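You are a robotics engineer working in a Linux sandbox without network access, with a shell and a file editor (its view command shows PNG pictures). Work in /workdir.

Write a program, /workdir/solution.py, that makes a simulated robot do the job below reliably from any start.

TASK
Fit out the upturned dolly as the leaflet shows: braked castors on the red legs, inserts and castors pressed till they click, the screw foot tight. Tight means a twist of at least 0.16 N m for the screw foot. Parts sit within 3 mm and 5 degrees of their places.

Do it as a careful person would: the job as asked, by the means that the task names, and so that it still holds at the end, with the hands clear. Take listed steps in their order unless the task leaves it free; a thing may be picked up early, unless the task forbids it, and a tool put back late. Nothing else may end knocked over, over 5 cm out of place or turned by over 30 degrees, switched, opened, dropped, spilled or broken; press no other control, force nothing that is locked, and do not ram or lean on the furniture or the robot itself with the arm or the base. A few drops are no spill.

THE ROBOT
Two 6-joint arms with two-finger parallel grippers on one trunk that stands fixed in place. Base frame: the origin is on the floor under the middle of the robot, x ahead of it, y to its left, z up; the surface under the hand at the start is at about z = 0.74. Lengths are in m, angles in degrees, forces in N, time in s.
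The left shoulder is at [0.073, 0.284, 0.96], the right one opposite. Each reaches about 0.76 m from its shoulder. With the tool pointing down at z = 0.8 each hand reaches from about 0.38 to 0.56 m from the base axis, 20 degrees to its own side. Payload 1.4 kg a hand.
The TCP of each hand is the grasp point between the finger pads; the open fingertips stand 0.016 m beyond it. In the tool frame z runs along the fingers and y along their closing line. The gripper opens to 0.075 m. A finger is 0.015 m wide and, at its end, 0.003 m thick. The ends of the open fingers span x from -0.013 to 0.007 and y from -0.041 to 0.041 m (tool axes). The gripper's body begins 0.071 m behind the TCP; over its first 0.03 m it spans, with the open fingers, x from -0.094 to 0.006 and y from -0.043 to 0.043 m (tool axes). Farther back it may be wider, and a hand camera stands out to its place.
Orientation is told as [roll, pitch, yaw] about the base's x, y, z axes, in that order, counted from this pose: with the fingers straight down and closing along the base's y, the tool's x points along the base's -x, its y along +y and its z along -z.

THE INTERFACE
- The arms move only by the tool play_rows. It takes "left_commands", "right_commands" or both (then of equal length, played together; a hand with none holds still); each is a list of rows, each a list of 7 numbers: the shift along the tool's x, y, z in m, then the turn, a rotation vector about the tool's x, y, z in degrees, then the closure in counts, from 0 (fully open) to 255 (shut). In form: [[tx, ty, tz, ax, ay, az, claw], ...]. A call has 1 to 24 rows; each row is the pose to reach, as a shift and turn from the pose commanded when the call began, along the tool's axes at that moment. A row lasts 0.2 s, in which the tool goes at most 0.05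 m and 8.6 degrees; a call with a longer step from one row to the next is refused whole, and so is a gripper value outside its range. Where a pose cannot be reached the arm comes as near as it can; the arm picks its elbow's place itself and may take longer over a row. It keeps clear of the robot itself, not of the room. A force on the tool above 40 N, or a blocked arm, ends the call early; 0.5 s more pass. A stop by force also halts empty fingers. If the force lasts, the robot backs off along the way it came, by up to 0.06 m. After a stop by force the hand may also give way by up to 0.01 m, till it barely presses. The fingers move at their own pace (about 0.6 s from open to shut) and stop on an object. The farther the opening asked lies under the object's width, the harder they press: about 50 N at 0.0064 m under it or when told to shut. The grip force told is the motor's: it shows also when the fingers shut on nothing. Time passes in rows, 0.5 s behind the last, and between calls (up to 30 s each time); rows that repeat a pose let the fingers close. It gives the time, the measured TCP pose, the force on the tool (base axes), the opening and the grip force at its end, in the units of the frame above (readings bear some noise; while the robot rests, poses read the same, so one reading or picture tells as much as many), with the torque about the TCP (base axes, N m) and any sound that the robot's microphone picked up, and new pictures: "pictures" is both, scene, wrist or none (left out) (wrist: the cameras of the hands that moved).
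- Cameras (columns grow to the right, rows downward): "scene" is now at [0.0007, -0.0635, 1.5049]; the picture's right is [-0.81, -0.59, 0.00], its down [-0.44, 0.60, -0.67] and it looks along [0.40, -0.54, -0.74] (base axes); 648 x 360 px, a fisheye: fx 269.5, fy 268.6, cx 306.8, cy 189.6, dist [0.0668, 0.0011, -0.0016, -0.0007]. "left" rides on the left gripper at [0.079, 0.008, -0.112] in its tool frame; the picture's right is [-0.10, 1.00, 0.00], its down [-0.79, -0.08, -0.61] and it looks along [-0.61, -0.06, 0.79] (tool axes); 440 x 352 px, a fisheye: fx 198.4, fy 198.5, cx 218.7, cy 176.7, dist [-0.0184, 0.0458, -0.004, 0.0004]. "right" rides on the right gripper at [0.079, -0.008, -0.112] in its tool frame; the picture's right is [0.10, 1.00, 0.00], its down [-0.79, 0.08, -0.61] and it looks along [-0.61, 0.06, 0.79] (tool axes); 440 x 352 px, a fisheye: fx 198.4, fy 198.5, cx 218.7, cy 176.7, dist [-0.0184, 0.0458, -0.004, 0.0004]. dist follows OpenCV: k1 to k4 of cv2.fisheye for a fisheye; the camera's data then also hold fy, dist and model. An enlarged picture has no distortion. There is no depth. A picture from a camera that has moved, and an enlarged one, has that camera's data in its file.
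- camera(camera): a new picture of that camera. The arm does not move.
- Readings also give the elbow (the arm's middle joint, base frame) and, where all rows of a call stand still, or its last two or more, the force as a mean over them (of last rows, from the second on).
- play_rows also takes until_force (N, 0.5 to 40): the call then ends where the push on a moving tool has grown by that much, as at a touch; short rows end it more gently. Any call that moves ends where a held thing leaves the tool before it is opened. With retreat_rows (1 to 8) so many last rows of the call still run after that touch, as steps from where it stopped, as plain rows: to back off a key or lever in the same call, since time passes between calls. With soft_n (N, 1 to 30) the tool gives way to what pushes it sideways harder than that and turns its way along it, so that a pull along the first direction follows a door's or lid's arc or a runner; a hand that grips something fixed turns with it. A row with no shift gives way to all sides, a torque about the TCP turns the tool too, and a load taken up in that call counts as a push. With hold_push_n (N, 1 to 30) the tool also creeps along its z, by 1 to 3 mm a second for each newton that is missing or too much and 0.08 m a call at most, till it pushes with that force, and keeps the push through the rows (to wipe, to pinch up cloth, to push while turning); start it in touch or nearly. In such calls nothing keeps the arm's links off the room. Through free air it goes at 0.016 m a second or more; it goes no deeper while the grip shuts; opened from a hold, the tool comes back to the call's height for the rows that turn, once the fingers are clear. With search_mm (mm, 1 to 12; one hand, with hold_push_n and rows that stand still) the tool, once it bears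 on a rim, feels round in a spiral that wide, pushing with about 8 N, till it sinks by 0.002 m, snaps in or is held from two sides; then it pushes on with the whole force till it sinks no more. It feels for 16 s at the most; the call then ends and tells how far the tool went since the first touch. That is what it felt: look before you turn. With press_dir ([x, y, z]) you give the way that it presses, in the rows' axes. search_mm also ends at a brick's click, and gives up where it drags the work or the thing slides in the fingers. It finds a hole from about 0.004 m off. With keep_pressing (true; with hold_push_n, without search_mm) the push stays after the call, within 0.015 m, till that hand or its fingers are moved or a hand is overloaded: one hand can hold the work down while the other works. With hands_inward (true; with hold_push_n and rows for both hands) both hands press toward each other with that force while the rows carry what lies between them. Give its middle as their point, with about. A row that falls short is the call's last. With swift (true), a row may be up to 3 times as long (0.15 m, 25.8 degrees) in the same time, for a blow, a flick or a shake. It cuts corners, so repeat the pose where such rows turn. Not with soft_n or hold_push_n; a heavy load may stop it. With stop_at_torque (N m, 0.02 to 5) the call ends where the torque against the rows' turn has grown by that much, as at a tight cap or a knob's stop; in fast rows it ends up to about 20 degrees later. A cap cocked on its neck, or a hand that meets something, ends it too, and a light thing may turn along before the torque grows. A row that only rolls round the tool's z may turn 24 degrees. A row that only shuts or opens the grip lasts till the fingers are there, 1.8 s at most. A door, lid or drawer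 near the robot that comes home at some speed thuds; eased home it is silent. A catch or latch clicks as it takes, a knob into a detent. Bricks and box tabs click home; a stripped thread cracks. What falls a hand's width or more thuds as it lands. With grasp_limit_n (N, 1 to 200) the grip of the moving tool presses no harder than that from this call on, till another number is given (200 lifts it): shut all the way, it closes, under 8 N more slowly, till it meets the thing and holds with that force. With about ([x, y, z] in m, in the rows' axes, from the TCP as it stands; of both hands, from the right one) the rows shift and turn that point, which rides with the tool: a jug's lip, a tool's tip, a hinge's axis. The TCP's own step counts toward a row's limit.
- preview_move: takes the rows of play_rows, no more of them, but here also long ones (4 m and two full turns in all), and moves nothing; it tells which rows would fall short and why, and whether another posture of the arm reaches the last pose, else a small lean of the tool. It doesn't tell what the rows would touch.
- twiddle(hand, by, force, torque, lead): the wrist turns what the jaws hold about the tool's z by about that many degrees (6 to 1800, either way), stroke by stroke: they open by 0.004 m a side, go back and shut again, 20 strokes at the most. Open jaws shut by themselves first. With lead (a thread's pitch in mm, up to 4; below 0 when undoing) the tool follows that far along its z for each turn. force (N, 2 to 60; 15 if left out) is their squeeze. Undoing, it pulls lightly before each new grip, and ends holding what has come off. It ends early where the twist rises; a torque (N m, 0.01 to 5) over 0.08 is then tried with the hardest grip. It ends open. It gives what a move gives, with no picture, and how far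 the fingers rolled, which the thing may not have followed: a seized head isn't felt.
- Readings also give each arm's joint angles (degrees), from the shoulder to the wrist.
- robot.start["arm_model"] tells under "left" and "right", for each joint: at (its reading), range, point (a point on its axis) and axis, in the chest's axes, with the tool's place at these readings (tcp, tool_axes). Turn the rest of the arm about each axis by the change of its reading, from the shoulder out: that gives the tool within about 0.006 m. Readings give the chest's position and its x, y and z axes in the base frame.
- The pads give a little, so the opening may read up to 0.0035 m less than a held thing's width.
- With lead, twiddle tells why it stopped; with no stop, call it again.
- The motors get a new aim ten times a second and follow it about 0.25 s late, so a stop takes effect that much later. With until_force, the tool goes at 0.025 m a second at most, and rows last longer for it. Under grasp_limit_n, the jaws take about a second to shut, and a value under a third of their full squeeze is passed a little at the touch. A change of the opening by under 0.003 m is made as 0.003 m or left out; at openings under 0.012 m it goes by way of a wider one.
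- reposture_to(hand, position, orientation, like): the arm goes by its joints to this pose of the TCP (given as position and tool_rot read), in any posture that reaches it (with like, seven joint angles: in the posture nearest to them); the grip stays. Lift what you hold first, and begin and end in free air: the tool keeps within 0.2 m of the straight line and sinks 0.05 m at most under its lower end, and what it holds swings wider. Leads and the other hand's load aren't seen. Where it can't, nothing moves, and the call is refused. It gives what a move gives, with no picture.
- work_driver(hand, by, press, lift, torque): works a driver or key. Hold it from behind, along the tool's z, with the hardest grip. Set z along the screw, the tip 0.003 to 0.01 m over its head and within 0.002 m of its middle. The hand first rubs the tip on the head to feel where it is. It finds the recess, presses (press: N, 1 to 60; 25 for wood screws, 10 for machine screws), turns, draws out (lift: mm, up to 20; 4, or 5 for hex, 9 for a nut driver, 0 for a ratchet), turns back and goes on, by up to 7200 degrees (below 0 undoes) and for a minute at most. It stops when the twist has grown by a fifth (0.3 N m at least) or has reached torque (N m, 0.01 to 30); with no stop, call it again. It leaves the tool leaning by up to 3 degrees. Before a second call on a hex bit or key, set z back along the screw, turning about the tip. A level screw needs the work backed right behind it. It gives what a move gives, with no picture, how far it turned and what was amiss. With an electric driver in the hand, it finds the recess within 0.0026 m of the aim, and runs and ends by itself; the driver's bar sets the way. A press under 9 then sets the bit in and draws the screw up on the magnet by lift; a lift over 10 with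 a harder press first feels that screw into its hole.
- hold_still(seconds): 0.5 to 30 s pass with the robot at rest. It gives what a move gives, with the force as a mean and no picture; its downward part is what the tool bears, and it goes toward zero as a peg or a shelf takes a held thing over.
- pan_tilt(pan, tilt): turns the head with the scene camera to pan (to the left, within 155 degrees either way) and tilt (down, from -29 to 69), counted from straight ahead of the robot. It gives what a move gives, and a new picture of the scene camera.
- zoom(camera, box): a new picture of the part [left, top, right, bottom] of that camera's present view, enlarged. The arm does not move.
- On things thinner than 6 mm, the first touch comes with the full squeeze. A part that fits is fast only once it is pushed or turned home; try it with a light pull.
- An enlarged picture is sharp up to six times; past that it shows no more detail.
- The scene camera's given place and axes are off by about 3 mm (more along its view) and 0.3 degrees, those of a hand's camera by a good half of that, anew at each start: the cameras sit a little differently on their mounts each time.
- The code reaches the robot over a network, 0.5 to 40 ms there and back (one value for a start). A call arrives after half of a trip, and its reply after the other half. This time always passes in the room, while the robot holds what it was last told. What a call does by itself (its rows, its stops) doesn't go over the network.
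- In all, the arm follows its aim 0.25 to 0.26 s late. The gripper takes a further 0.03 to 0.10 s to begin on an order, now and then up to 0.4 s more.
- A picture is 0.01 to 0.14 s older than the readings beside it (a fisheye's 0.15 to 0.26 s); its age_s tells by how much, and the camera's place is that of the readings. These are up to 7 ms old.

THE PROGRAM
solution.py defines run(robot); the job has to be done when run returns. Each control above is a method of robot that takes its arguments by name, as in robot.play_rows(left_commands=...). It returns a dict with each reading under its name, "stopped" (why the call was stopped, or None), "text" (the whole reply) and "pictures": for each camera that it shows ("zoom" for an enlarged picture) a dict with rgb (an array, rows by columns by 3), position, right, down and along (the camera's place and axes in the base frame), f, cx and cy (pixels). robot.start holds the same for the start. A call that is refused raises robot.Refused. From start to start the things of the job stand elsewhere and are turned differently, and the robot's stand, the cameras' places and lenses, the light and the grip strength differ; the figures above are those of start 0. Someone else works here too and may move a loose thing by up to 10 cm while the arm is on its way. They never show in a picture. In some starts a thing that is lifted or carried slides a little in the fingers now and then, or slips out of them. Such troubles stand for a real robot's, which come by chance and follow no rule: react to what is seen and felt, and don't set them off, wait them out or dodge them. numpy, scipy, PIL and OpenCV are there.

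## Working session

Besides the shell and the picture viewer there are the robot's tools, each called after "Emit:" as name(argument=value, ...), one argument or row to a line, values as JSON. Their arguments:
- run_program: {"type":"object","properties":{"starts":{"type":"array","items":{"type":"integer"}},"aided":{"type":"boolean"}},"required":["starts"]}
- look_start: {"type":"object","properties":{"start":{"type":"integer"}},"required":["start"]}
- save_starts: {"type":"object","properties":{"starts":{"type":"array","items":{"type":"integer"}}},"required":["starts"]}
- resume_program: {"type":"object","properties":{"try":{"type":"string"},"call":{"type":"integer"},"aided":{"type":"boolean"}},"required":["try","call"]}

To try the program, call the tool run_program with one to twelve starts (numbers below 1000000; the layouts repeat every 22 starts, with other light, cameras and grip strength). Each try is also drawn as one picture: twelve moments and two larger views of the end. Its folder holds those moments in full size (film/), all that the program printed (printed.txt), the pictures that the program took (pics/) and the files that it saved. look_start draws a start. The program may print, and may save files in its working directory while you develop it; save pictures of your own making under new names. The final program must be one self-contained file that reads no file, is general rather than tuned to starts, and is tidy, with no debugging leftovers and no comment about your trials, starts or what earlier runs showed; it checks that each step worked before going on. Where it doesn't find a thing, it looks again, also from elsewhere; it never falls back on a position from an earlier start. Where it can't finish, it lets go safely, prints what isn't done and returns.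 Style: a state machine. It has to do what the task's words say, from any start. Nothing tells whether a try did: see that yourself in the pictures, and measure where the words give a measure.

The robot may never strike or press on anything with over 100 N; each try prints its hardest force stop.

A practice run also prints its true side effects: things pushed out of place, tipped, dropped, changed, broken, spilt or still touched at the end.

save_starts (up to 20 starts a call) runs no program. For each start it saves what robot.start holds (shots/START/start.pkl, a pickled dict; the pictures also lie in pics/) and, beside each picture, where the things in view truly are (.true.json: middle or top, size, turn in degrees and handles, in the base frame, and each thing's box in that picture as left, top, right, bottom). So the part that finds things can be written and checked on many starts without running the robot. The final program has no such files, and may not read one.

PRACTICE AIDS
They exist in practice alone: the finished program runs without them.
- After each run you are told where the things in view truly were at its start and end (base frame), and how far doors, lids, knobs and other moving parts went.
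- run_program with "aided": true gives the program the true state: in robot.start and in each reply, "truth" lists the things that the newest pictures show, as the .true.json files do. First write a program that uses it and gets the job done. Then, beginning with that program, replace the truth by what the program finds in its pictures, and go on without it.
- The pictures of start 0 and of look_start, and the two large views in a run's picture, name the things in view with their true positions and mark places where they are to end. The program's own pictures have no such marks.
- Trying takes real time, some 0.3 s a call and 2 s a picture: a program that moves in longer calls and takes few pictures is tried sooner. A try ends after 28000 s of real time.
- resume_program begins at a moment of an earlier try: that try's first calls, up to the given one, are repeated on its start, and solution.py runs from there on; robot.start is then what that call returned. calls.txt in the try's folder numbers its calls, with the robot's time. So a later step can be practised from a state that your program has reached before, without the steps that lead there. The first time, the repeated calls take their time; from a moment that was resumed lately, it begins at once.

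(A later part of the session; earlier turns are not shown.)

```bash
cd /workdir; cat src/e_space.py src/h_plan.py
```

```text
# ---------------------------------------------------------------- room for the hand

FINGER_SECTIONS = np.array([(16, -8, 3), (-12, -34, 8), (-30, -52, 16), (-52, -94, 25), (-74, -94, 29)], float)
HAND_BALLS = np.array(list(itertools.product(np.linspace(-92, 5, 6), np.linspace(-46, 46, 5), (-62, -96), (2,)))
                      + [(-44, 0, z, 34) for z in (-120, -160, -200, -240)]
                      + [(79, -8, -112, 26), (40, -4, -120, 22)]) * MM
TRUNK = Kind("trunk", None, None,
             [box((-200, 163), (-440, 440), (-300, -100)), box((-10, 128), (-360, -240), (-100, 90))])


@functools.lru_cache(None)
def hand_balls(opening):
    """Centres and radii of balls that cover the hand, in the tool's frame."""
    points = []
    for z in (16, 9, 0, -10, -20, -31, -42, -52, -63, -74):
        back, thickness = (np.interp(-z, -FINGER_SECTIONS[:, 0], FINGER_SECTIONS[:, k]) for k in (1, 2))
        splay = (16 - z) * 0.06
        points += [(x, side * (opening / MM / 2 + y), z, 0) for x in np.linspace(back, 7, int(-back / 14) + 3)
                   for side in (-1, 1) for y in (splay, thickness)]
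    return np.r_[np.array(points) * MM, HAND_BALLS]


def hand_solids(T, opening):
    """What the hand hides from a camera."""
    parts = [[(x, side * (opening / MM / 2 + y), z) for z, back, thickness in rows for x in (back, 7)
              for y in (0, thickness)] for side in (-1, 1) for rows in (FINGER_SECTIONS[:2], FINGER_SECTIONS[1:])]
    parts += [list(itertools.product((-94, 7), (-48, 48), (-98, -60))),
              list(itertools.product((-75, -13), (-31, 31), (-220, -90)))]
    return [Solid(np.array(corners) * MM, grow=1.2 * MM).moved(T) for corners in parts]


class Space:
    """The boxes that the hand has to keep clear of."""

    def __init__(self, things, table=True):
        boxes = [(thing.T @ T, half) for thing in things for T, half in thing.kind.boxes]
        self.boxes = [(inverse(T).astype(np.float32), half.astype(np.float32)) for T, half in boxes]
        self.middles = np.array([T[:3, 3] for T, _ in boxes]).reshape(-1, 3)
        self.extents = np.array([np.abs(T[:3, :3]) @ half for T, half in boxes]).reshape(-1, 3)
        self.floor = TABLE if table else 0.0

    def clearance(self, poses, balls, most=0.02):
        """For each pose, the least distance from the boxes and the table of balls that ride with it."""
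        points = (balls[:, :3] @ np.swapaxes(poses[:, :3, :3], 1, 2) + poses[:, None, :3, 3]).astype(np.float32)
        low, high = (points - balls[:, 3:]).min(1)[:, None], (points + balls[:, 3:]).max(1)[:, None]
        least = np.minimum(low[:, 0, 2] - self.floor, most)
        close = (np.abs((low + high) / 2 - self.middles) - (high - low) / 2 - self.extents).max(-1) < most
        for k in np.flatnonzero(close.any(0)):
            (back, half), near = self.boxes[k], close[:, k]
            beyond = np.abs(carry(back, points[near])) - half
            outside = np.maximum(beyond, 0)
            distance = np.sqrt(dot(outside, outside)) + np.minimum(beyond.max(-1), 0) - balls[:, 3]
            least[near] = np.minimum(least[near], distance.min(1))
        return least


class Bench:
    """What is known to stand on the table, and the seats on the dolly."""

    def __init__(self, chest):
        self.trunk, self.dolly, self.things = Thing(TRUNK, chest), None, []
        self.steps = leaflet_steps()

    def seats(self):
        return [seat for step in self.steps for seat in step]

    def of(self, kind):
        return [thing for thing in self.things if thing.kind is kind]

    def loose(self, *kinds):
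        return [thing for thing in self.things if thing.kind in (kinds or PARTS) and thing.seat is None]

    def forget(self, things):
        gone = list(things)
        self.things = [thing for thing in self.things if thing not in gone]

    def work(self):
        """The dolly with the parts that it has so far."""
        return [self.dolly] + [thing for thing in self.things if thing.seat is not None]

    def move_dolly(self, T):
        change = T @ inverse(self.dolly.T)
        for thing in self.work():
            thing.T = T if thing is self.dolly else change @ thing.T

    def solids(self, *but):
        return [solid for thing in self.things if thing not in but for solid in thing.solids()]

    def space(self, *but, table=True):
        return Space([thing for thing in self.things + [self.trunk] if thing not in but], table)


# ---------------------------------------------------------------- choosing grips and places

PLAY = 0.013        # by which the open fingers are wider than the part
MOST_LEAN = 53      # degrees that the tool may be off pointing down
SLIDES = (15, 25, 33, 41)    # millimetres by which the dolly may be drawn away from the rack
SIGHT = np.array([(*np.multiply((79, -8, -172), k) + (0, 0, 5), 6) for k in np.linspace(0.15, 0.7, 9)]) * MM
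LANES = Kind("lanes", None, None,
             [box((RAIL_END, RAIL_END + 70), (-26, 26), (0, 40), turn(Z, end) @ at(y=y))
              for end in (0, 180) for y in (-RAIL_Y, RAIL_Y)])


def way_out(kind, T, gap=0.0):
    """Shifts that take a part out of its seat at T, from a gap on, and then to where it can be seen in the hand."""
    out = T[:3, 2] * max(kind.depth + 0.007 - gap, 0.015)
    return np.array([out / 2, out, out + Z * (0.006 if T[2, 2] > 0.5 else 0.045)])


class Move:
    """A part, the grip to take it by, and its goal: a seat, or else a pose on the table."""

    def __init__(self, cost, part, grip, width, seat=None, place=None):
        self.cost, self.part, self.grip, self.width, self.seat, self.place = cost, part, grip, width, seat, place


def lean(poses):
    """Degrees by which tools are off pointing straight down."""
    return np.arccos(np.clip(-poses[..., 2, 2], -1, 1)) / DEG


def askew(kind, T):
    """Degrees by which a part at T is off the nearest way in which it can rest."""
    ups = np.array([(rest @ other)[2, :3] for rest in kind.rests for other in kind.turns])
    return np.arccos(np.clip((T[..., 2, :3] @ ups.T).max(-1), -1, 1)) / DEG


def nearest_first(things, points):
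    return sorted(things, key=lambda thing: np.linalg.norm(thing.middle() - points, axis=-1).min())


def repeats(part, tools):
    """How often a grip with much the same closing line as each of these has failed on the part."""
    return sum(np.abs(tools[:, :3, 1] @ line) > 0.85 for line in part.tries)


def best_grip(costs, part, seat=None, place=None):
    k = costs.argmin()
    return Move(costs[k], part, part.kind.grips[k], part.kind.widths[k], seat, place)


def cheapest(moves):
    return min((move for move in moves if move and np.isfinite(move.cost)), key=lambda move: move.cost, default=None)


class Planner:
    """Weighs the ways to handle the parts as things stand; an impossible way costs infinitely much."""

    def __init__(self, hand, bench, *ignored):
        self.hand, self.bench, self.ignored = hand, bench, ignored
        self.least = 1.5 * MM if hand.part is None else -0.3 * MM    # room asked for round the fingertips
        self.spaces = functools.lru_cache(None)(self._spaces)

    def _spaces(self, part):
        """Apart from the part in hand: the dolly with its parts and the table, and all the rest."""
        work = self.bench.work()
        rest = [thing for thing in self.bench.things if thing not in (part, *work, *self.ignored)]
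        return Space([thing for thing in work if thing is not part]), Space(rest, table=False)

    def effort(self, tools, widths, way, part=None):
        """The cost of taking or leaving a part with the tool at each of these poses."""
        work, others = self.spaces(part)
        cost = np.full(len(tools), np.inf)
        for width in np.unique(widths):
            which = np.flatnonzero((widths == width) & (lean(tools) < MOST_LEAN))
            poses = np.array([tools[which] @ shift(z=-back) for back in (0, 0.02, STAND_OFF)]
                             + [pose(step) @ tools[which] for step in (0 * Z, *way)])
            room = self.hand.room(poses).min(0)
            which, poses, room = which[room > 3], poses[:, room > 3], room[room > 3]
            if len(which) == 0:
                continue
            gap, touch = np.ones((2, len(which)))
            for group, balls in ((poses[:3], hand_balls(width + PLAY)), (poses[3:], hand_balls(width))):
                tips, flat = balls[:, 2] > -0.025, group.reshape(-1, 4, 4)
                free = np.minimum(others.clearance(flat, balls), work.clearance(flat, balls[~tips]))
                gap = np.minimum(gap, free.reshape(group.shape[:2]).min(0))
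                touch = np.minimum(touch, work.clearance(flat, balls[tips]).reshape(group.shape[:2]).min(0))
            total = lean(tools[which]) + 2.0 * np.maximum(12 - room, 0) + 0.7 * np.maximum(12 - gap / MM, 0) ** 2
            cost[which] = np.where((gap > 2 * MM) & (touch > self.least), total, np.inf)
        return cost

    def taking(self, part, T=None, grips=slice(None)):
        """The cost of each grip on a part where it lies, or if it lay at T."""
        tools = (part.T if T is None else T) @ part.kind.grips[grips]
        unseen = np.any([space.clearance(tools, SIGHT) < 0 for space in self.spaces(part)], axis=0)
        way, failed = (part.way, repeats(part, tools)) if T is None else (UPWARD, 0)
        return self.effort(tools, part.kind.widths[grips], way, part) + 40 * unseen + 35 * failed

    def seating(self, seat, grips, widths, part=None):
        """The cost of each grip at a seat, for each turn of the part that fits there."""
        kind, T = seat.kind, self.bench.dolly.T @ seat.T
        way = way_out(kind, T)
        gaps = self.spaces(part)[1].clearance(np.array([pose(step) @ T for step in way]), kind.balls())
        tools = (T @ kind.turns[:, None] @ grips).reshape(-1, 4, 4)
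        cost = self.effort(tools, np.tile(widths, len(kind.turns)), way, part) + 2 * lean(tools) * (kind is not BUFFER)
        return cost.reshape(len(kind.turns), -1) + (np.inf if gaps.min() < 3 * MM else 0)

    def fitting(self, part, seat):
        return self.seating(seat, part.kind.grips, part.kind.widths, part).min(0)

    def direct(self, part, seats):
        """The best way to take a part straight to one of the seats."""
        taking = self.taking(part)
        return cheapest(best_grip(taking + self.fitting(part, seat), part, seat) for seat in seats)

    def places(self, part):
        """Places on the table that are free for a part and well within reach, the best first."""
        dolly = self.bench.dolly.T
        spots = np.array([shift(x, y, TABLE) for x in np.arange(0.22, 0.5, 0.025)
                          for y in np.arange(-0.76, 0.05, 0.025)])
        kept = [Thing(LANES, dolly)] + [Thing(DOLLY, dolly @ at(x)) for x in SLIDES[1::2]]
        ball = np.array([[0, 0, 0.01, part.kind.radius]])
        free = np.minimum(self.bench.space(part, table=False).clearance(spots, ball) - 0.008,
                          Space(kept, table=False).clearance(spots, ball))
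        reach = np.linalg.norm(spots[:, :2, 3] - self.hand.arm.base[:2, 3], axis=1)
        rank = np.abs(reach - 0.39) - 3 * free + 0.2 * np.linalg.norm(spots[:, :3, 3] - part.middle(), axis=1)
        return spots[np.argsort(rank)[free[np.argsort(rank)] > 0][:12]]

    def laying(self, part, T, grips, widths):
        """The cost of each grip for laying a part down at T, for each of its turns."""
        tools = (T @ part.kind.turns[:, None] @ grips).reshape(-1, 4, 4)
        return self.effort(tools, np.tile(widths, len(part.kind.turns)), UPWARD, part).reshape(len(part.kind.turns), -1)

    def best_place(self, part, grips, widths, costs, onward):
        """Cost, grip and pose for laying a part where it is easy to take again; onward is each grip's later cost."""
        kind, again = part.kind, np.flatnonzero(np.isfinite(onward))
        best = (np.inf, 0, None)
        for rest in kind.rests[:2] if len(again) else ():
            if not np.any(lean(rest @ kind.turns[:, None] @ grips) < MOST_LEAN):
                continue
            centred = pose(-carry(rest, kind.middle) * (1, 1, 0)) @ rest
            for tried, spot in enumerate(self.places(part)):
                for T in (spot @ turn(Z, yaw) @ centred for yaw in range(0, 360, 30)):
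                    later = (self.taking(part, T, again) + onward[again]).min()
                    if later + costs.min() < best[0]:
                        cost = self.laying(part, T, grips, widths) + costs + later
                        way, grip = np.unravel_index(cost.argmin(), cost.shape)
                        best = min(best, (cost.min(), grip, T @ kind.turns[way]), key=lambda entry: entry[0])
                if tried >= 2 and np.isfinite(best[0]):
                    break
            if np.isfinite(best[0]):
                break
        return best

    def any_place(self, move):
        """Where the held part can be set down if not level: as near to a rest as the hand can hold it, or else low."""
        hand, kind = self.hand, self.hand.part.kind
        tools = np.array([hand_pose(0, 0, 0, yaw, tilt, roll) for yaw in range(0, 360, 30)
                          for tilt in range(-20, 51, 10) for roll in (-20, 0, 20)])
        lowest = np.min([(balls[:, :3] @ tools[:, 2, :3].T - balls[:, 3:]).min(0)
                         for balls in (hand.balls(), hand_balls(move.width + PLAY))], 0)
        middles = tools[:, :3, :3] @ carry(hand.hold, kind.middle)
        tools[:, :3, 3] = -np.c_[middles[:, :2], lowest - 1.5 * MM]
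        awkward = 3 * askew(kind, tools @ hand.hold) if kind.rests else 3 * (middles[:, 2] - lowest) / MM
        for spot in self.places(hand.part):
            cost = self.effort(spot @ tools, np.full(len(tools), move.width), UPWARD) + awkward
            if np.isfinite(cost.min()):
                place = spot @ tools[cost.argmin()] @ hand.hold
                return Move(cost.min(), hand.part, inverse(hand.hold), move.width, place=place)
        return None

    def by_the_table(self, part, seats):
        """The best way to lay a part down so that it can go to one of the seats; with no seats, just aside."""
        kind, taking = part.kind, self.taking(part)
        first = np.argsort(taking)[:min(np.isfinite(taking).sum(), 6)]
        onward = np.min([self.fitting(part, seat) for seat in seats], 0) if seats else np.zeros(len(taking))
        cost, grip, T = self.best_place(part, kind.grips[first], kind.widths[first], taking[first], onward)
        if T is None:
            return None
        return Move(cost + 40, part, kind.grips[first[grip]], kind.widths[first[grip]], place=T)

    def fishing(self, part):
        """A way to lift a part by its top, however it lies; it may turn as the fingers close, and has no goal yet."""
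        points = carry(part.T, part.kind.points)
        top = pose(np.r_[part.middle()[:2], points[:, 2].max() - 0.012])
        tools = np.array([pinch(top @ turn(Z, yaw), tilt) for yaw in range(0, 360, 15) for tilt in (0, 15, 30, 45)])
        widths = np.minimum(np.ptp(points @ tools[:, :3, 1].T, axis=0).round(3) - 0.006, OPENING - PLAY)
        cost = self.effort(tools, widths, part.way, part) + 4 * widths / MM + 35 * repeats(part, tools)
        return cheapest([Move(cost.min(), part, inverse(part.T) @ tools[cost.argmin()], widths[cost.argmin()])])

    def onward(self, move):
        """Where the held part can go, held as it is: to its seat or place if possible, or else to a free place."""
        part, grips, widths = self.hand.part, inverse(self.hand.hold)[None], np.array([round(self.hand.arm.width, 3)])
        if move.seat is not None:
            cost = self.seating(move.seat, grips, widths)[:, 0]
            goal = self.bench.dolly.T @ move.seat.T @ part.kind.turns[cost.argmin()]
            if np.isfinite(cost.min()):
                return Move(cost.min(), part, grips[0], move.width, move.seat, goal)
        elif move.place is not None and np.isfinite(self.laying(part, move.place, grips, widths)[0, 0]):
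            return move
        cost, _, T = self.best_place(part, grips, widths, np.zeros(1), np.zeros(len(part.kind.grips)))
        return cheapest([Move(cost, part, grips[0], move.width, place=T)]) or self.any_place(move)

    def poking(self, seat):
        """The best way to push a part home with the fingertips."""
        kind, T = seat.kind, self.bench.dolly.T @ seat.T
        cost = self.effort(T @ kind.pokes, kind.poke_widths, way_out(kind, T), seat.part)
        k = cost.argmin()
        return cheapest([Move(cost[k], seat.part, kind.pokes[k], kind.poke_widths[k], seat, T)])

    def best_move(self, parts, seats):
        move = cheapest(self.direct(part, seats) for part in parts)
        if move is None or move.cost > 70:
            return cheapest([move] + [self.by_the_table(part, seats) for part in parts])
        return move

    def aside(self, things, near):
        """A move that takes one of the things out of the way, the one nearest to some points first."""
        for thing in nearest_first(things, near):
            move = self.by_the_table(thing, []) or self.fishing(thing)
            if move is not None:
                return move
        return None


def seat_cost(planner, seats):
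    return max(planner.seating(seat, seat.kind.grips, seat.kind.widths).min() for seat in seats)


def room_needed(hand, bench, seats, start):
    """Where to slide the dolly, at most to the last of SLIDES from its start, to free the seats; None if not at all."""
    here, small = bench.dolly.T, bench.loose(BUFFER, INSERT, RING)
    gone = (inverse(start) @ here)[0, 3] / MM
    options = [(seat_cost(Planner(hand, bench, *small), seats) - 15, None)]
    for x in SLIDES:
        if x > gone + 8:
            bench.move_dolly(here @ at(x - gone))
            if not in_the_way(bench, bench.dolly.T, bench.of(LEAFLET) + bench.of(RACK)):
                options.append((seat_cost(Planner(hand, bench, *small), seats) + 0.3 * x, bench.dolly.T))
    bench.move_dolly(here)
    return min(options, key=lambda option: option[0])[1]


def in_the_way(bench, goal, things):
    """The things that the dolly would run into on its way to the goal."""
    way = np.array([bench.dolly.T] + list(line_between(bench.dolly.T, goal, 0.01))) @ inverse(bench.dolly.T)
    swept = Space([Thing(thing.kind, T @ thing.T) for T in way for thing in bench.work()], table=False)
    return [thing for thing in things if swept.clearance(thing.T[None], thing.kind.balls())[0] < 6 * MM]


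def next_move(hand, bench, seats, home):
    """The next thing to do toward filling the open seats of a step, or None; home is where the dolly first stood."""
    kind, planner = seats[0].kind, Planner(hand, bench)
    targets = np.array([(bench.dolly.T @ seat.T)[:3, 3] for seat in seats])
    if kind is BUFFER and len(seats) == 2 and seats[0].T[0, 3] < 0:
        goal = room_needed(hand, bench, seats, home)
        if goal is not None:
            obstacles = in_the_way(bench, goal, bench.loose())
            if obstacles:
                return planner.aside(obstacles, targets)
            return cheapest([best_grip(planner.taking(bench.dolly), bench.dolly, place=goal)])
    parts = bench.loose(kind)
    move = planner.best_move(parts, seats)
    if move is None or move.cost > 160:
        near = np.r_[targets, [part.middle() for part in parts]]
        for thing in nearest_first(bench.loose(BUFFER, INSERT, RING), targets):
            if np.sort(np.linalg.norm(thing.middle() - near, axis=1))[int(thing in parts)] < 0.17:
                freed = Planner(hand, bench, thing).best_move([part for part in parts if part is not thing], seats)
                if freed is not None and (move is None or freed.cost < move.cost - 60):
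                    clearing = planner.aside([thing], near)
                    if clearing is not None:
                        return clearing
    return move or cheapest(planner.fishing(part) for part in parts if part.kind.rests)
```

```bash
cd /workdir; cat src/i_eyes.py src/g_hand.py
```

```text
# ---------------------------------------------------------------- keeping track with the cameras

class Eyes:
    """Keeps the bench and the hand's calibration in step with what the cameras show."""

    def __init__(self, hand, bench):
        self.hand, self.bench, self.model = hand, bench, hand.model
        self.upset = set()    # kinds of which a part has gone astray and may have toppled

    def blockers(self, *but):
        held = [] if self.hand.part in (None, *but) else self.hand.load().solids()
        return self.hand.solids() + held + self.bench.solids(*but)

    def missing(self, kind):
        """How many parts of a kind are not surely accounted for."""
        known = sum(thing.kind is kind and thing.sure for thing in self.bench.things + [self.hand.part] if thing)
        return sum(seat.kind is kind for seat in self.bench.seats()) - known

    def any_missing(self):
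        return any(self.missing(kind) for kind in PARTS)

    def scene_views(self, pan, tilt):
        """The head camera's whole picture, and enlargements along the table."""
        robot = self.hand.robot
        picture = self.hand.arm.note(robot.pan_tilt(pan=pan, tilt=tilt))["pictures"]["scene"]
        zooms = [zoom_on(robot, "scene", picture, camera_pose(picture), np.array([0.42, y, TABLE]), 0.27)
                 for y in (-0.38, -0.06, -0.68)]
        return [View(each) for each in [picture] + zooms]

    def find_fixtures(self, views):
        """Finds the dolly, the leaflet and the rack; one that is known is corrected if it has clearly been moved."""
        bench = self.bench
        for kind, order in ((DOLLY, (1, 0)), (LEAFLET, (0,)), (RACK, (2, 0))):
            known = bench.of(kind)
            blockers = self.blockers(*bench.work() if known and kind is DOLLY else known)
            found = next((thing for k in order for thing in search(kind, views[k], blockers, 1)), None)
            if found and not known:
                bench.things.append(found)
                if kind is DOLLY:
                    bench.dolly = found
                    self.model.put_dolly(found.T, 0, 0)
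            elif found and np.linalg.norm(found.middle() - known[0].middle()) > 0.02:
                if kind is DOLLY:
                    self.model.put_dolly(pose(self.model.base()[:3, 3] - self.hand.arm.base[:3, 3]) @ found.T, 8, 1)
                    bench.move_dolly(self.model.dolly())
                else:
                    known[0].T = found.T

    def find_parts(self, view, sure):
        """Adds the missing parts that a view shows."""
        for rack in self.bench.of(RACK):
            if any(self.missing(kind) for kind in (FOOT, PLAIN, BRAKED)):
                self.add(search_rack(rack, view, self.blockers(rack)), sure)
        for kind in PARTS:
            if self.missing(kind) and kind.rests:
                self.add(search(kind, view, self.blockers(), self.missing(kind), sure and kind in self.upset), sure)

    def add(self, parts, sure):
        for part in parts:
            if self.missing(part.kind):
                part.sure = sure
                self.bench.things.append(part)
        self.bench.forget(part for part in self.bench.loose() if not part.sure and not self.missing(part.kind))

    def in_sight(self, thing, view):
        """Whether a view would show most of a thing's outline."""
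        middle = thing.middle()
        if (middle - view.camera[:3, 3]) @ view.camera[:3, 2] < 0.05 or not view.shows(view.pixels(middle), 25):
            return False
        whole, seen = (len(thing.kind.shape.outline(thing.T, view, others)[0]) for others in ([], self.blockers(thing)))
        return seen > 0.7 * whole

    def relocate(self, thing, view, reach):
        """The fit of a thing within reach mm of where it is thought to be, or None."""
        fit = locate(thing.kind, spun(thing), view, self.blockers(thing), reach, thing.propped)
        if fit is not None:
            fit.T = nearest_turn(thing.kind, fit.T, thing.T)
        return fit

    def trim(self, thing, view):
        """Corrects the pose of a thing that is known to within a few millimetres; tells whether that worked."""
        prior = belief(3, 4) if thing.propped else lying_belief(thing.T, 3, 1.2, 0.5, 4)
        fit = fit_shape(thing.kind.shape, thing.T, [view], prior, (4, 2, 1, 0.6), self.blockers(thing))
        if fit.good(thing.kind.likeness - 0.1):
            thing.T = fit.T
        return thing.T is fit.T

    def refresh(self, view):
        """Corrects the places of the things in a view, forgets the parts that are gone and looks for the missing."""
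        for part in self.bench.loose():
            if self.in_sight(part, view):
                fit = self.relocate(part, view, 15)
                if fit and fit.good(part.kind.likeness):
                    part.T, part.sure = levelled(view, fit.T, part.T[2, 3]), True
                elif fit is None and np.linalg.norm(part.middle() - view.camera[:3, 3]) < 0.36:
                    self.bench.forget([part])
                    self.upset.update([part.kind] if part.sure else [])
        self.find_parts(view, True)

    def find_dolly(self, view, q=None):
        """Fits the dolly in a view of the hand's camera and learns from it; gives the pose that this view shows."""
        model, dolly = self.model, self.bench.dolly
        q = self.hand.arm.q if q is None else q
        guess, view = model.dolly(), view.taken_from(model.camera(q))
        blockers = self.blockers(dolly) if q is self.hand.arm.q else hand_solids(model.tool(q), OPENING)
        model.put_dolly(guess, 0.25, 0.08)
        fit = fit_shape(DOLLY.shape, guess, [view], model.dolly_belief(q) / 9, (4, 2, 1, 0.6), blockers)
        if fit.expected < 30:
            return guess
        if not fit.good(0.62, 20):
            pushed = np.linalg.inv(belief((8, 8, 1), (0.1, 0.1, 3)))
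            prior = np.linalg.inv(np.linalg.inv(model.dolly_belief(q) / 9) + pushed)
            start = slide_to_match(DOLLY.shape, guess, view, blockers, 25, 3)[1]
            fit = max(fit, fit_shape(DOLLY.shape, guess, [view], prior, (8, 5, 3, 2, 1, 0.6), blockers, start),
                      key=lambda other: other.share)
            if not fit.good(0.5, 25):
                raise Astray("the dolly is not where it was")
        seen = inverse(view.camera) @ fit.T
        if model.surprise(q, seen, fit.information) > 40:
            model.put_dolly(guess, 6, 2)
        model.learn(q, seen, fit.information)
        self.bench.move_dolly(model.dolly())
        return model.camera(q) @ seen

    def find_load(self, view):
        """Measures how the part sits between the fingers; where the picture is unclear, the last measure stays."""
        hand = self.hand
        view, shape, guess = view.taken_from(self.model.camera()), hand.load_shape(), hand.load().T
        blockers = self.blockers(hand.part)
        fit, looser = (fit_shape(shape, guess, [view], belief(2.5, degrees), (4, 3, 2, 1, 0.6, 0.5), blockers)
                       for degrees in (0.7 if hand.part.kind is BUFFER else 2, 5))
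        fit = looser if looser.worth() > 1.1 * fit.worth() else fit
        if not fit.good(hand.part.kind.likeness + 0.08):
            for tilt in range(-40, 41, 10):
                leaning = hand.tool() @ at(z=8) @ turn(Y, tilt) @ at(z=-8) @ hand.hold
                start = slide_to_match(shape, leaning, view, blockers, 10, 1)[1]
                other = fit_shape(shape, leaning, [view], belief(4, 6), (4, 3, 2, 1, 0.6, 0.5), blockers, start)
                between = abs((inverse(hand.tool()) @ other.T)[1, 3] - hand.hold[1, 3]) < 0.004
                if between and other.good(hand.part.kind.likeness) and other.worth() > 1.08 * fit.worth():
                    fit = other
        if fit.good(0.5):
            hand.hold = inverse(hand.tool()) @ fit.T

    def seated(self, seat, view):
        """The pose of a seat's part in the frame of the seat, or None if it does not show there."""
        part, kind = seat.part, seat.kind
        dolly = self.find_dolly(view)
        view, home, blockers = view.taken_from(self.model.camera()), dolly @ seat.T, self.blockers(part)
        now = dolly @ inverse(self.bench.dolly.T) @ part.T
        guesses = [now @ turn(Z, yaw) for yaw in (0, 15, 30)] if kind is FOOT else [now]
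        prior = belief((1, 1, 2), (1, 1, 0.7) if kind in (BUFFER, INSERT) else (2, 2, 8))
        fits = [fit_shape(kind.shape, T, [view], prior, (3, 2, 1, 0.6), blockers) for T in guesses]
        if not any(fit.good(0.66) for fit in fits):
            fits += [fit_shape(kind.shape, home @ shift(z=out), [view], belief(3, 8), (5, 3, 2, 1, 0.6), blockers)
                     for out in np.arange(0, kind.depth + 0.004, 0.004)]
        if not any(fit.good(0.66) for fit in fits):
            for side, tilt in itertools.product(range(0, 360, 45), (12, 25)):
                cocked = home @ shift(z=kind.depth - 0.004) @ turn(Z, side) @ turn(X, tilt) @ turn(Z, -side)
                start = slide_to_match(kind.shape, cocked, view, blockers, 10, 1.5)[1]
                fits.append(fit_shape(kind.shape, cocked, [view], belief(5, 10), (5, 3, 2, 1, 0.6), blockers, start))
        fit = max(fits, key=lambda other: other.share * min(other.found, 40))
        return nearest_turn(kind, inverse(home) @ fit.T, I) if fit.good(0.5, 20) else None

    def viewpoint_for(self, thing):
        """Another pose of the hand, from which the camera sees the most of a part, with the dolly round it."""
        poses = self.hand.viewpoints(thing.middle(), 0.11, self.bench.space())[:40]
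        poses = [T for T in poses if apart(T, self.hand.tool())[1] > 15 or apart(T, self.hand.tool())[0] > 0.03]
        lens, others = View(self.hand.robot.start["pictures"]["right"]), self.bench.solids(thing)
        shown = [len(thing.kind.shape.outline(thing.T, lens.taken_from(T @ self.model.mount()), others)[0]) - k / 2
                 for k, T in enumerate(poses)]
        if not shown:
            raise Trouble(f"no free place to look at the {thing.kind.name} from")
        return poses[np.argmax(shown)]


# ---------------------------------------------------------------- the working hand

MARGIN = 0.014       # room kept round the hand on its way
STAND_OFF = 0.05     # from where the hand looks at a part before it takes it
PAD_GIVE = 0.0015    # by which the opening reads less than a held thing's width


class Trouble(Exception):
    """A step did not go as it should."""


class Astray(Trouble):
    """The table is no longer as it was found."""


def hand_pose(x, y, z, yaw=0, tilt=0, roll=0):
    """The pose of the tool at a place in mm, turned from pointing straight down."""
    return at(x, y, z) @ turn(Z, yaw) @ turn(Y, -tilt) @ turn(X, roll) @ pose(axes=FLIPPED)


def eased(a, b):
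    """Joint aims from a to b that start and end gently."""
    count = int(np.abs((b - a) * (1.4, 1.4, 1.2, 1, 1, 1)).max() / 5.2) + 2
    return list(a + (b - a) * (1 - np.cos(np.linspace(0, np.pi, count + 1)[1:, None])) / 2)


def line_between(A, B, step):
    """Poses on the straight way from A to B, at most step metres and 6 degrees apart."""
    move = to_step(inverse(A) @ B)
    count = int(max(np.linalg.norm(move[:3]) / step, np.linalg.norm(move[3:]) / DEG / 6)) + 1
    return np.array([A @ to_pose(move * k / count) for k in range(1, count + 1)])


def zoom_on(robot, name, picture, camera, point, radius):
    """An enlarged picture of a ball in space, from a camera at a pose whose lens is that of the picture."""
    view = View(picture, camera)
    distance = np.linalg.norm(point - camera[:3, 3])
    half = min(max(view.focal[0] * np.arctan(radius / distance), 37), view.size.min() / 2)
    middle = np.clip(view.pixels(np.asarray(point)), half, view.size - half)
    return robot.zoom(camera=name, box=[int(v) for v in np.r_[middle - half, middle + half]])["pictures"]["zoom"]


class Hand:
    """The right hand with its camera, moved by where it truly is."""

    def __init__(self, robot):
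        self.robot, self.arm = robot, Arm(robot, "right")
        self.model = Calibration(self.arm)
        self.part = self.hold = None    # what it holds, and that part's pose in the tool's frame
        self.span = 0.0                 # the held part's width between the pads
        self.bias = np.zeros(6)         # what the aims have to add for the joints to rest where they should
        self.trunk = Space([Thing(TRUNK, self.arm.chest)], table=False)
        self.chance = np.random.default_rng(0)

    def tool(self):
        return self.model.tool()

    def solids(self):
        return hand_solids(self.tool(), self.arm.width)

    def balls(self):
        balls = hand_balls(round(self.arm.width, 3))
        return balls if self.part is None else np.r_[balls, self.part.kind.balls(self.hold)]

    def load(self):
        """The held part, where it is now."""
        self.part.T = self.tool() @ self.hold
        return self.part

    def has(self, span):
        """Whether the fingers have stopped on something of about that width."""
        return -0.006 < self.arm.width + PAD_GIVE - span < 0.004

    def load_shape(self):
        """The held part's shape as the grip squashes it."""
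        kind = self.part.kind
        ratio = min((self.arm.width + PAD_GIVE) / self.span, 1.0)
        return kind.shape.squashed(self.hold[1, :3], ratio) if kind.soft else kind.shape

    def zoom(self, point, radius):
        lens = self.robot.start["pictures"]["right"]
        picture = zoom_on(self.robot, "right", lens, self.model.camera(), point, radius)
        return View(picture, self.model.camera())

    def room(self, poses):
        """Degrees left to the joints' limits, or millimetres to the trunk as the robot's own guard reckons them."""
        q = self.model.joints(poses)
        room = joint_room(q).reshape(-1)
        read = self.arm.base @ link_poses(q.reshape(-1, 6)[room > 0])[-1]
        balls = hand_balls(OPENING) * (1, 1, 1, 0.6)
        room[room > 0] = np.minimum(room[room > 0], self.trunk.clearance(read, balls) / MM)
        return room.reshape(q.shape[:-1])

    def joints(self, poses):
        q = self.model.joints(poses)
        if np.min(joint_room(q)) < min(0.5, joint_room(self.arm.aim) - 0.5):
            raise Trouble("a pose is out of reach")
        return q

    def play(self, aims, **options):
        self.arm.play(aims, **options)
        hindrance = self.arm.hindrance
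        if hindrance:
            self.arm.anchor()
            raise Trouble(f"the arm was stopped ({hindrance})")

    def relax(self):
        """Stops pushing on whatever the hand touches."""
        self.play(list(np.linspace(self.arm.aim, self.arm.q + self.bias, 3)[1:]))

    def fingers(self, opening, limit=200):
        self.arm.claw = float(255 * (1 - min(opening, OPENING) / OPENING))
        self.play([self.arm.aim] * (4 if limit == 200 else 7), grasp_limit_n=limit)

    def line_to(self, T, step):
        return self.joints(line_between(self.model.tool(self.arm.aim - self.bias), T, step)) + self.bias

    def glide(self, T, step=0.01):
        """Moves the tool along a straight line, and lets it come to rest."""
        aims = list(self.line_to(T, step))
        self.play(aims + 2 * aims[-1:])

    def settle(self, T, within=0.4 * MM):
        """Glides to a pose in free air and works off what the joints' friction and sag leave."""
        q, way = self.joints(T), list(self.line_to(T, 0.01))
        for attempt in range(7):
            self.play(way + shaken(q + self.bias))
            way = []
            if apart(self.tool(), T)[0] < within + 0.15 * MM * attempt:
                break
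            self.bias = np.clip(self.bias + 0.3 * (q - self.arm.q), -2 * FRICTION, 2 * FRICTION)

    def creep(self, poses, point=None, force=0):
        """Goes through poses with a tremor that frees the joints, and presses at a point with a force."""
        q = self.joints(poses)
        if point is not None:
            q = q + SERVO_GIVE * joint_torques(self.model.links(q), point, force)
        self.play(q + self.bias + TREMOR * (-1) ** np.arange(len(q))[:, None])

    def route(self, goal, space):
        """Corners of a way through joint space to the goal that keeps clear of everything, or None."""
        start, balls = self.arm.aim, self.balls()
        ends = self.model.tool(np.array([start, goal]))
        end_room = space.clearance(ends, balls)
        for attempt in range(400):
            lifts = self.chance.normal(0, (0.3, 1, 0.7, 0.7, 0.2, 0.5), (2, 6)) * min(attempt / 3 + 4, 22)
            lifts[:, 1] = -np.abs(lifts[:, 1])
            detour = [(start + goal) / 2 + lifts[0]] if attempt % 3 == 1 else [start + lifts[0], goal + lifts[1]]
            corners = [start, *detour, goal] if attempt else [start, goal]
            path = np.vstack([np.linspace(a, b, int(np.abs(b - a).max() / 1.5) + 2)
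                              for a, b in zip(corners, corners[1:])])
            if joint_room(path).min() < min(2, *joint_room(path[[0, -1]])):
                continue
            tools = self.model.tool(path)
            gone = np.linalg.norm(tools[:, None, :3, 3] - ends[:, :3, 3], axis=-1)
            if np.all(space.clearance(tools, balls) >= np.minimum((end_room + 0.25 * gone).min(1) - MM, MARGIN)):
                return corners
        return None

    def travel(self, goal, space):
        """Takes the hand to a pose, or to joint angles, round whatever stands in the way."""
        corners = self.route(self.joints(goal) if goal.ndim == 2 else goal, space)
        if corners is None:
            raise Trouble("no free way for the hand")
        aims = [q for a, b in zip(corners, corners[1:]) for q in eased(a, b)]
        self.play(aims + 2 * aims[-1:])
        if np.abs(self.arm.q - self.arm.aim).max() > 4:
            raise Trouble("something holds the arm back")

    def reach_for(self, T, opening, space):
        """Travels to a pose, to stand there with that opening; the fingers stay the narrower way meanwhile."""
        if opening < self.arm.width:
            self.fingers(opening)
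        self.travel(T, space)
        if opening > self.arm.width + 2 * MM:
            self.fingers(opening)

    def reachable(self, A, B):
        """The farthest pose on the straight way from A to B that the arm can follow."""
        way = np.concatenate([[A], line_between(A, B, 0.005)])
        return way[np.cumprod(self.room(way[1:]) > 1).sum()]

    def let_go(self, opening):
        """Stops pushing, opens the fingers and draws them back along their length."""
        T, self.part = self.tool(), None
        self.relax()
        self.fingers(opening)
        self.glide(self.reachable(T, T @ shift(z=-STAND_OFF)))

    def rise(self, space):
        """Lifts the hand out from among the things, straight up or back along the fingers."""
        T = self.tool()
        if space.clearance(T[None], self.balls())[0] < MARGIN:
            goals = [self.reachable(T, pose(STAND_OFF * way) @ T) for way in (-T[:3, 2], Z)]
            self.glide(max(goals, key=lambda goal: space.clearance(line_between(T, goal, 0.012), self.balls()).mean()))

    def viewpoints(self, point, distance, space):
        """Free poses from which the camera faces a point, the most comfortable first."""
        bearing = np.arctan2(*(point - self.arm.base[:3, 3])[1::-1]) / DEG
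        swings, tilts, shares = (0, -25, 25, -55, 55, -85, 85), (0, 10, 20, 30, 40, -10, -20), (1, 0.8, 0.6)
        options = sorted(itertools.product(swings, tilts, shares),
                         key=lambda option: abs(option[0]) / 2 + abs(option[1]) + 70 * (1 - option[2]))
        poses = np.array([pose(point) @ turn(Z, bearing) @ turn(Y, -tilt) @ turn(Z, swing)
                          @ pose(axes=FLIPPED) @ shift(-0.02, 0, -distance * share) for swing, tilt, share in options])
        poses = poses[self.room(poses) > 5]
        return poses[space.clearance(poses, self.balls()) > MARGIN]

    def find_fingers(self, views):
        """Corrects the camera's given place on the hand by where the wide open fingers show in its views."""
        lever = adjoint(self.arm.mount)
        prior = np.linalg.inv(lever @ np.linalg.inv(belief(2.0, 0.15)) @ lever.T)
        fit = fit_shape(FINGERS, I, [view.taken_from(self.arm.mount) for view in views], prior, (5, 3, 2, 1, 0.7))
        if fit.good(0.45, 60):
            self.arm.mount = inverse(fit.T) @ self.arm.mount
```

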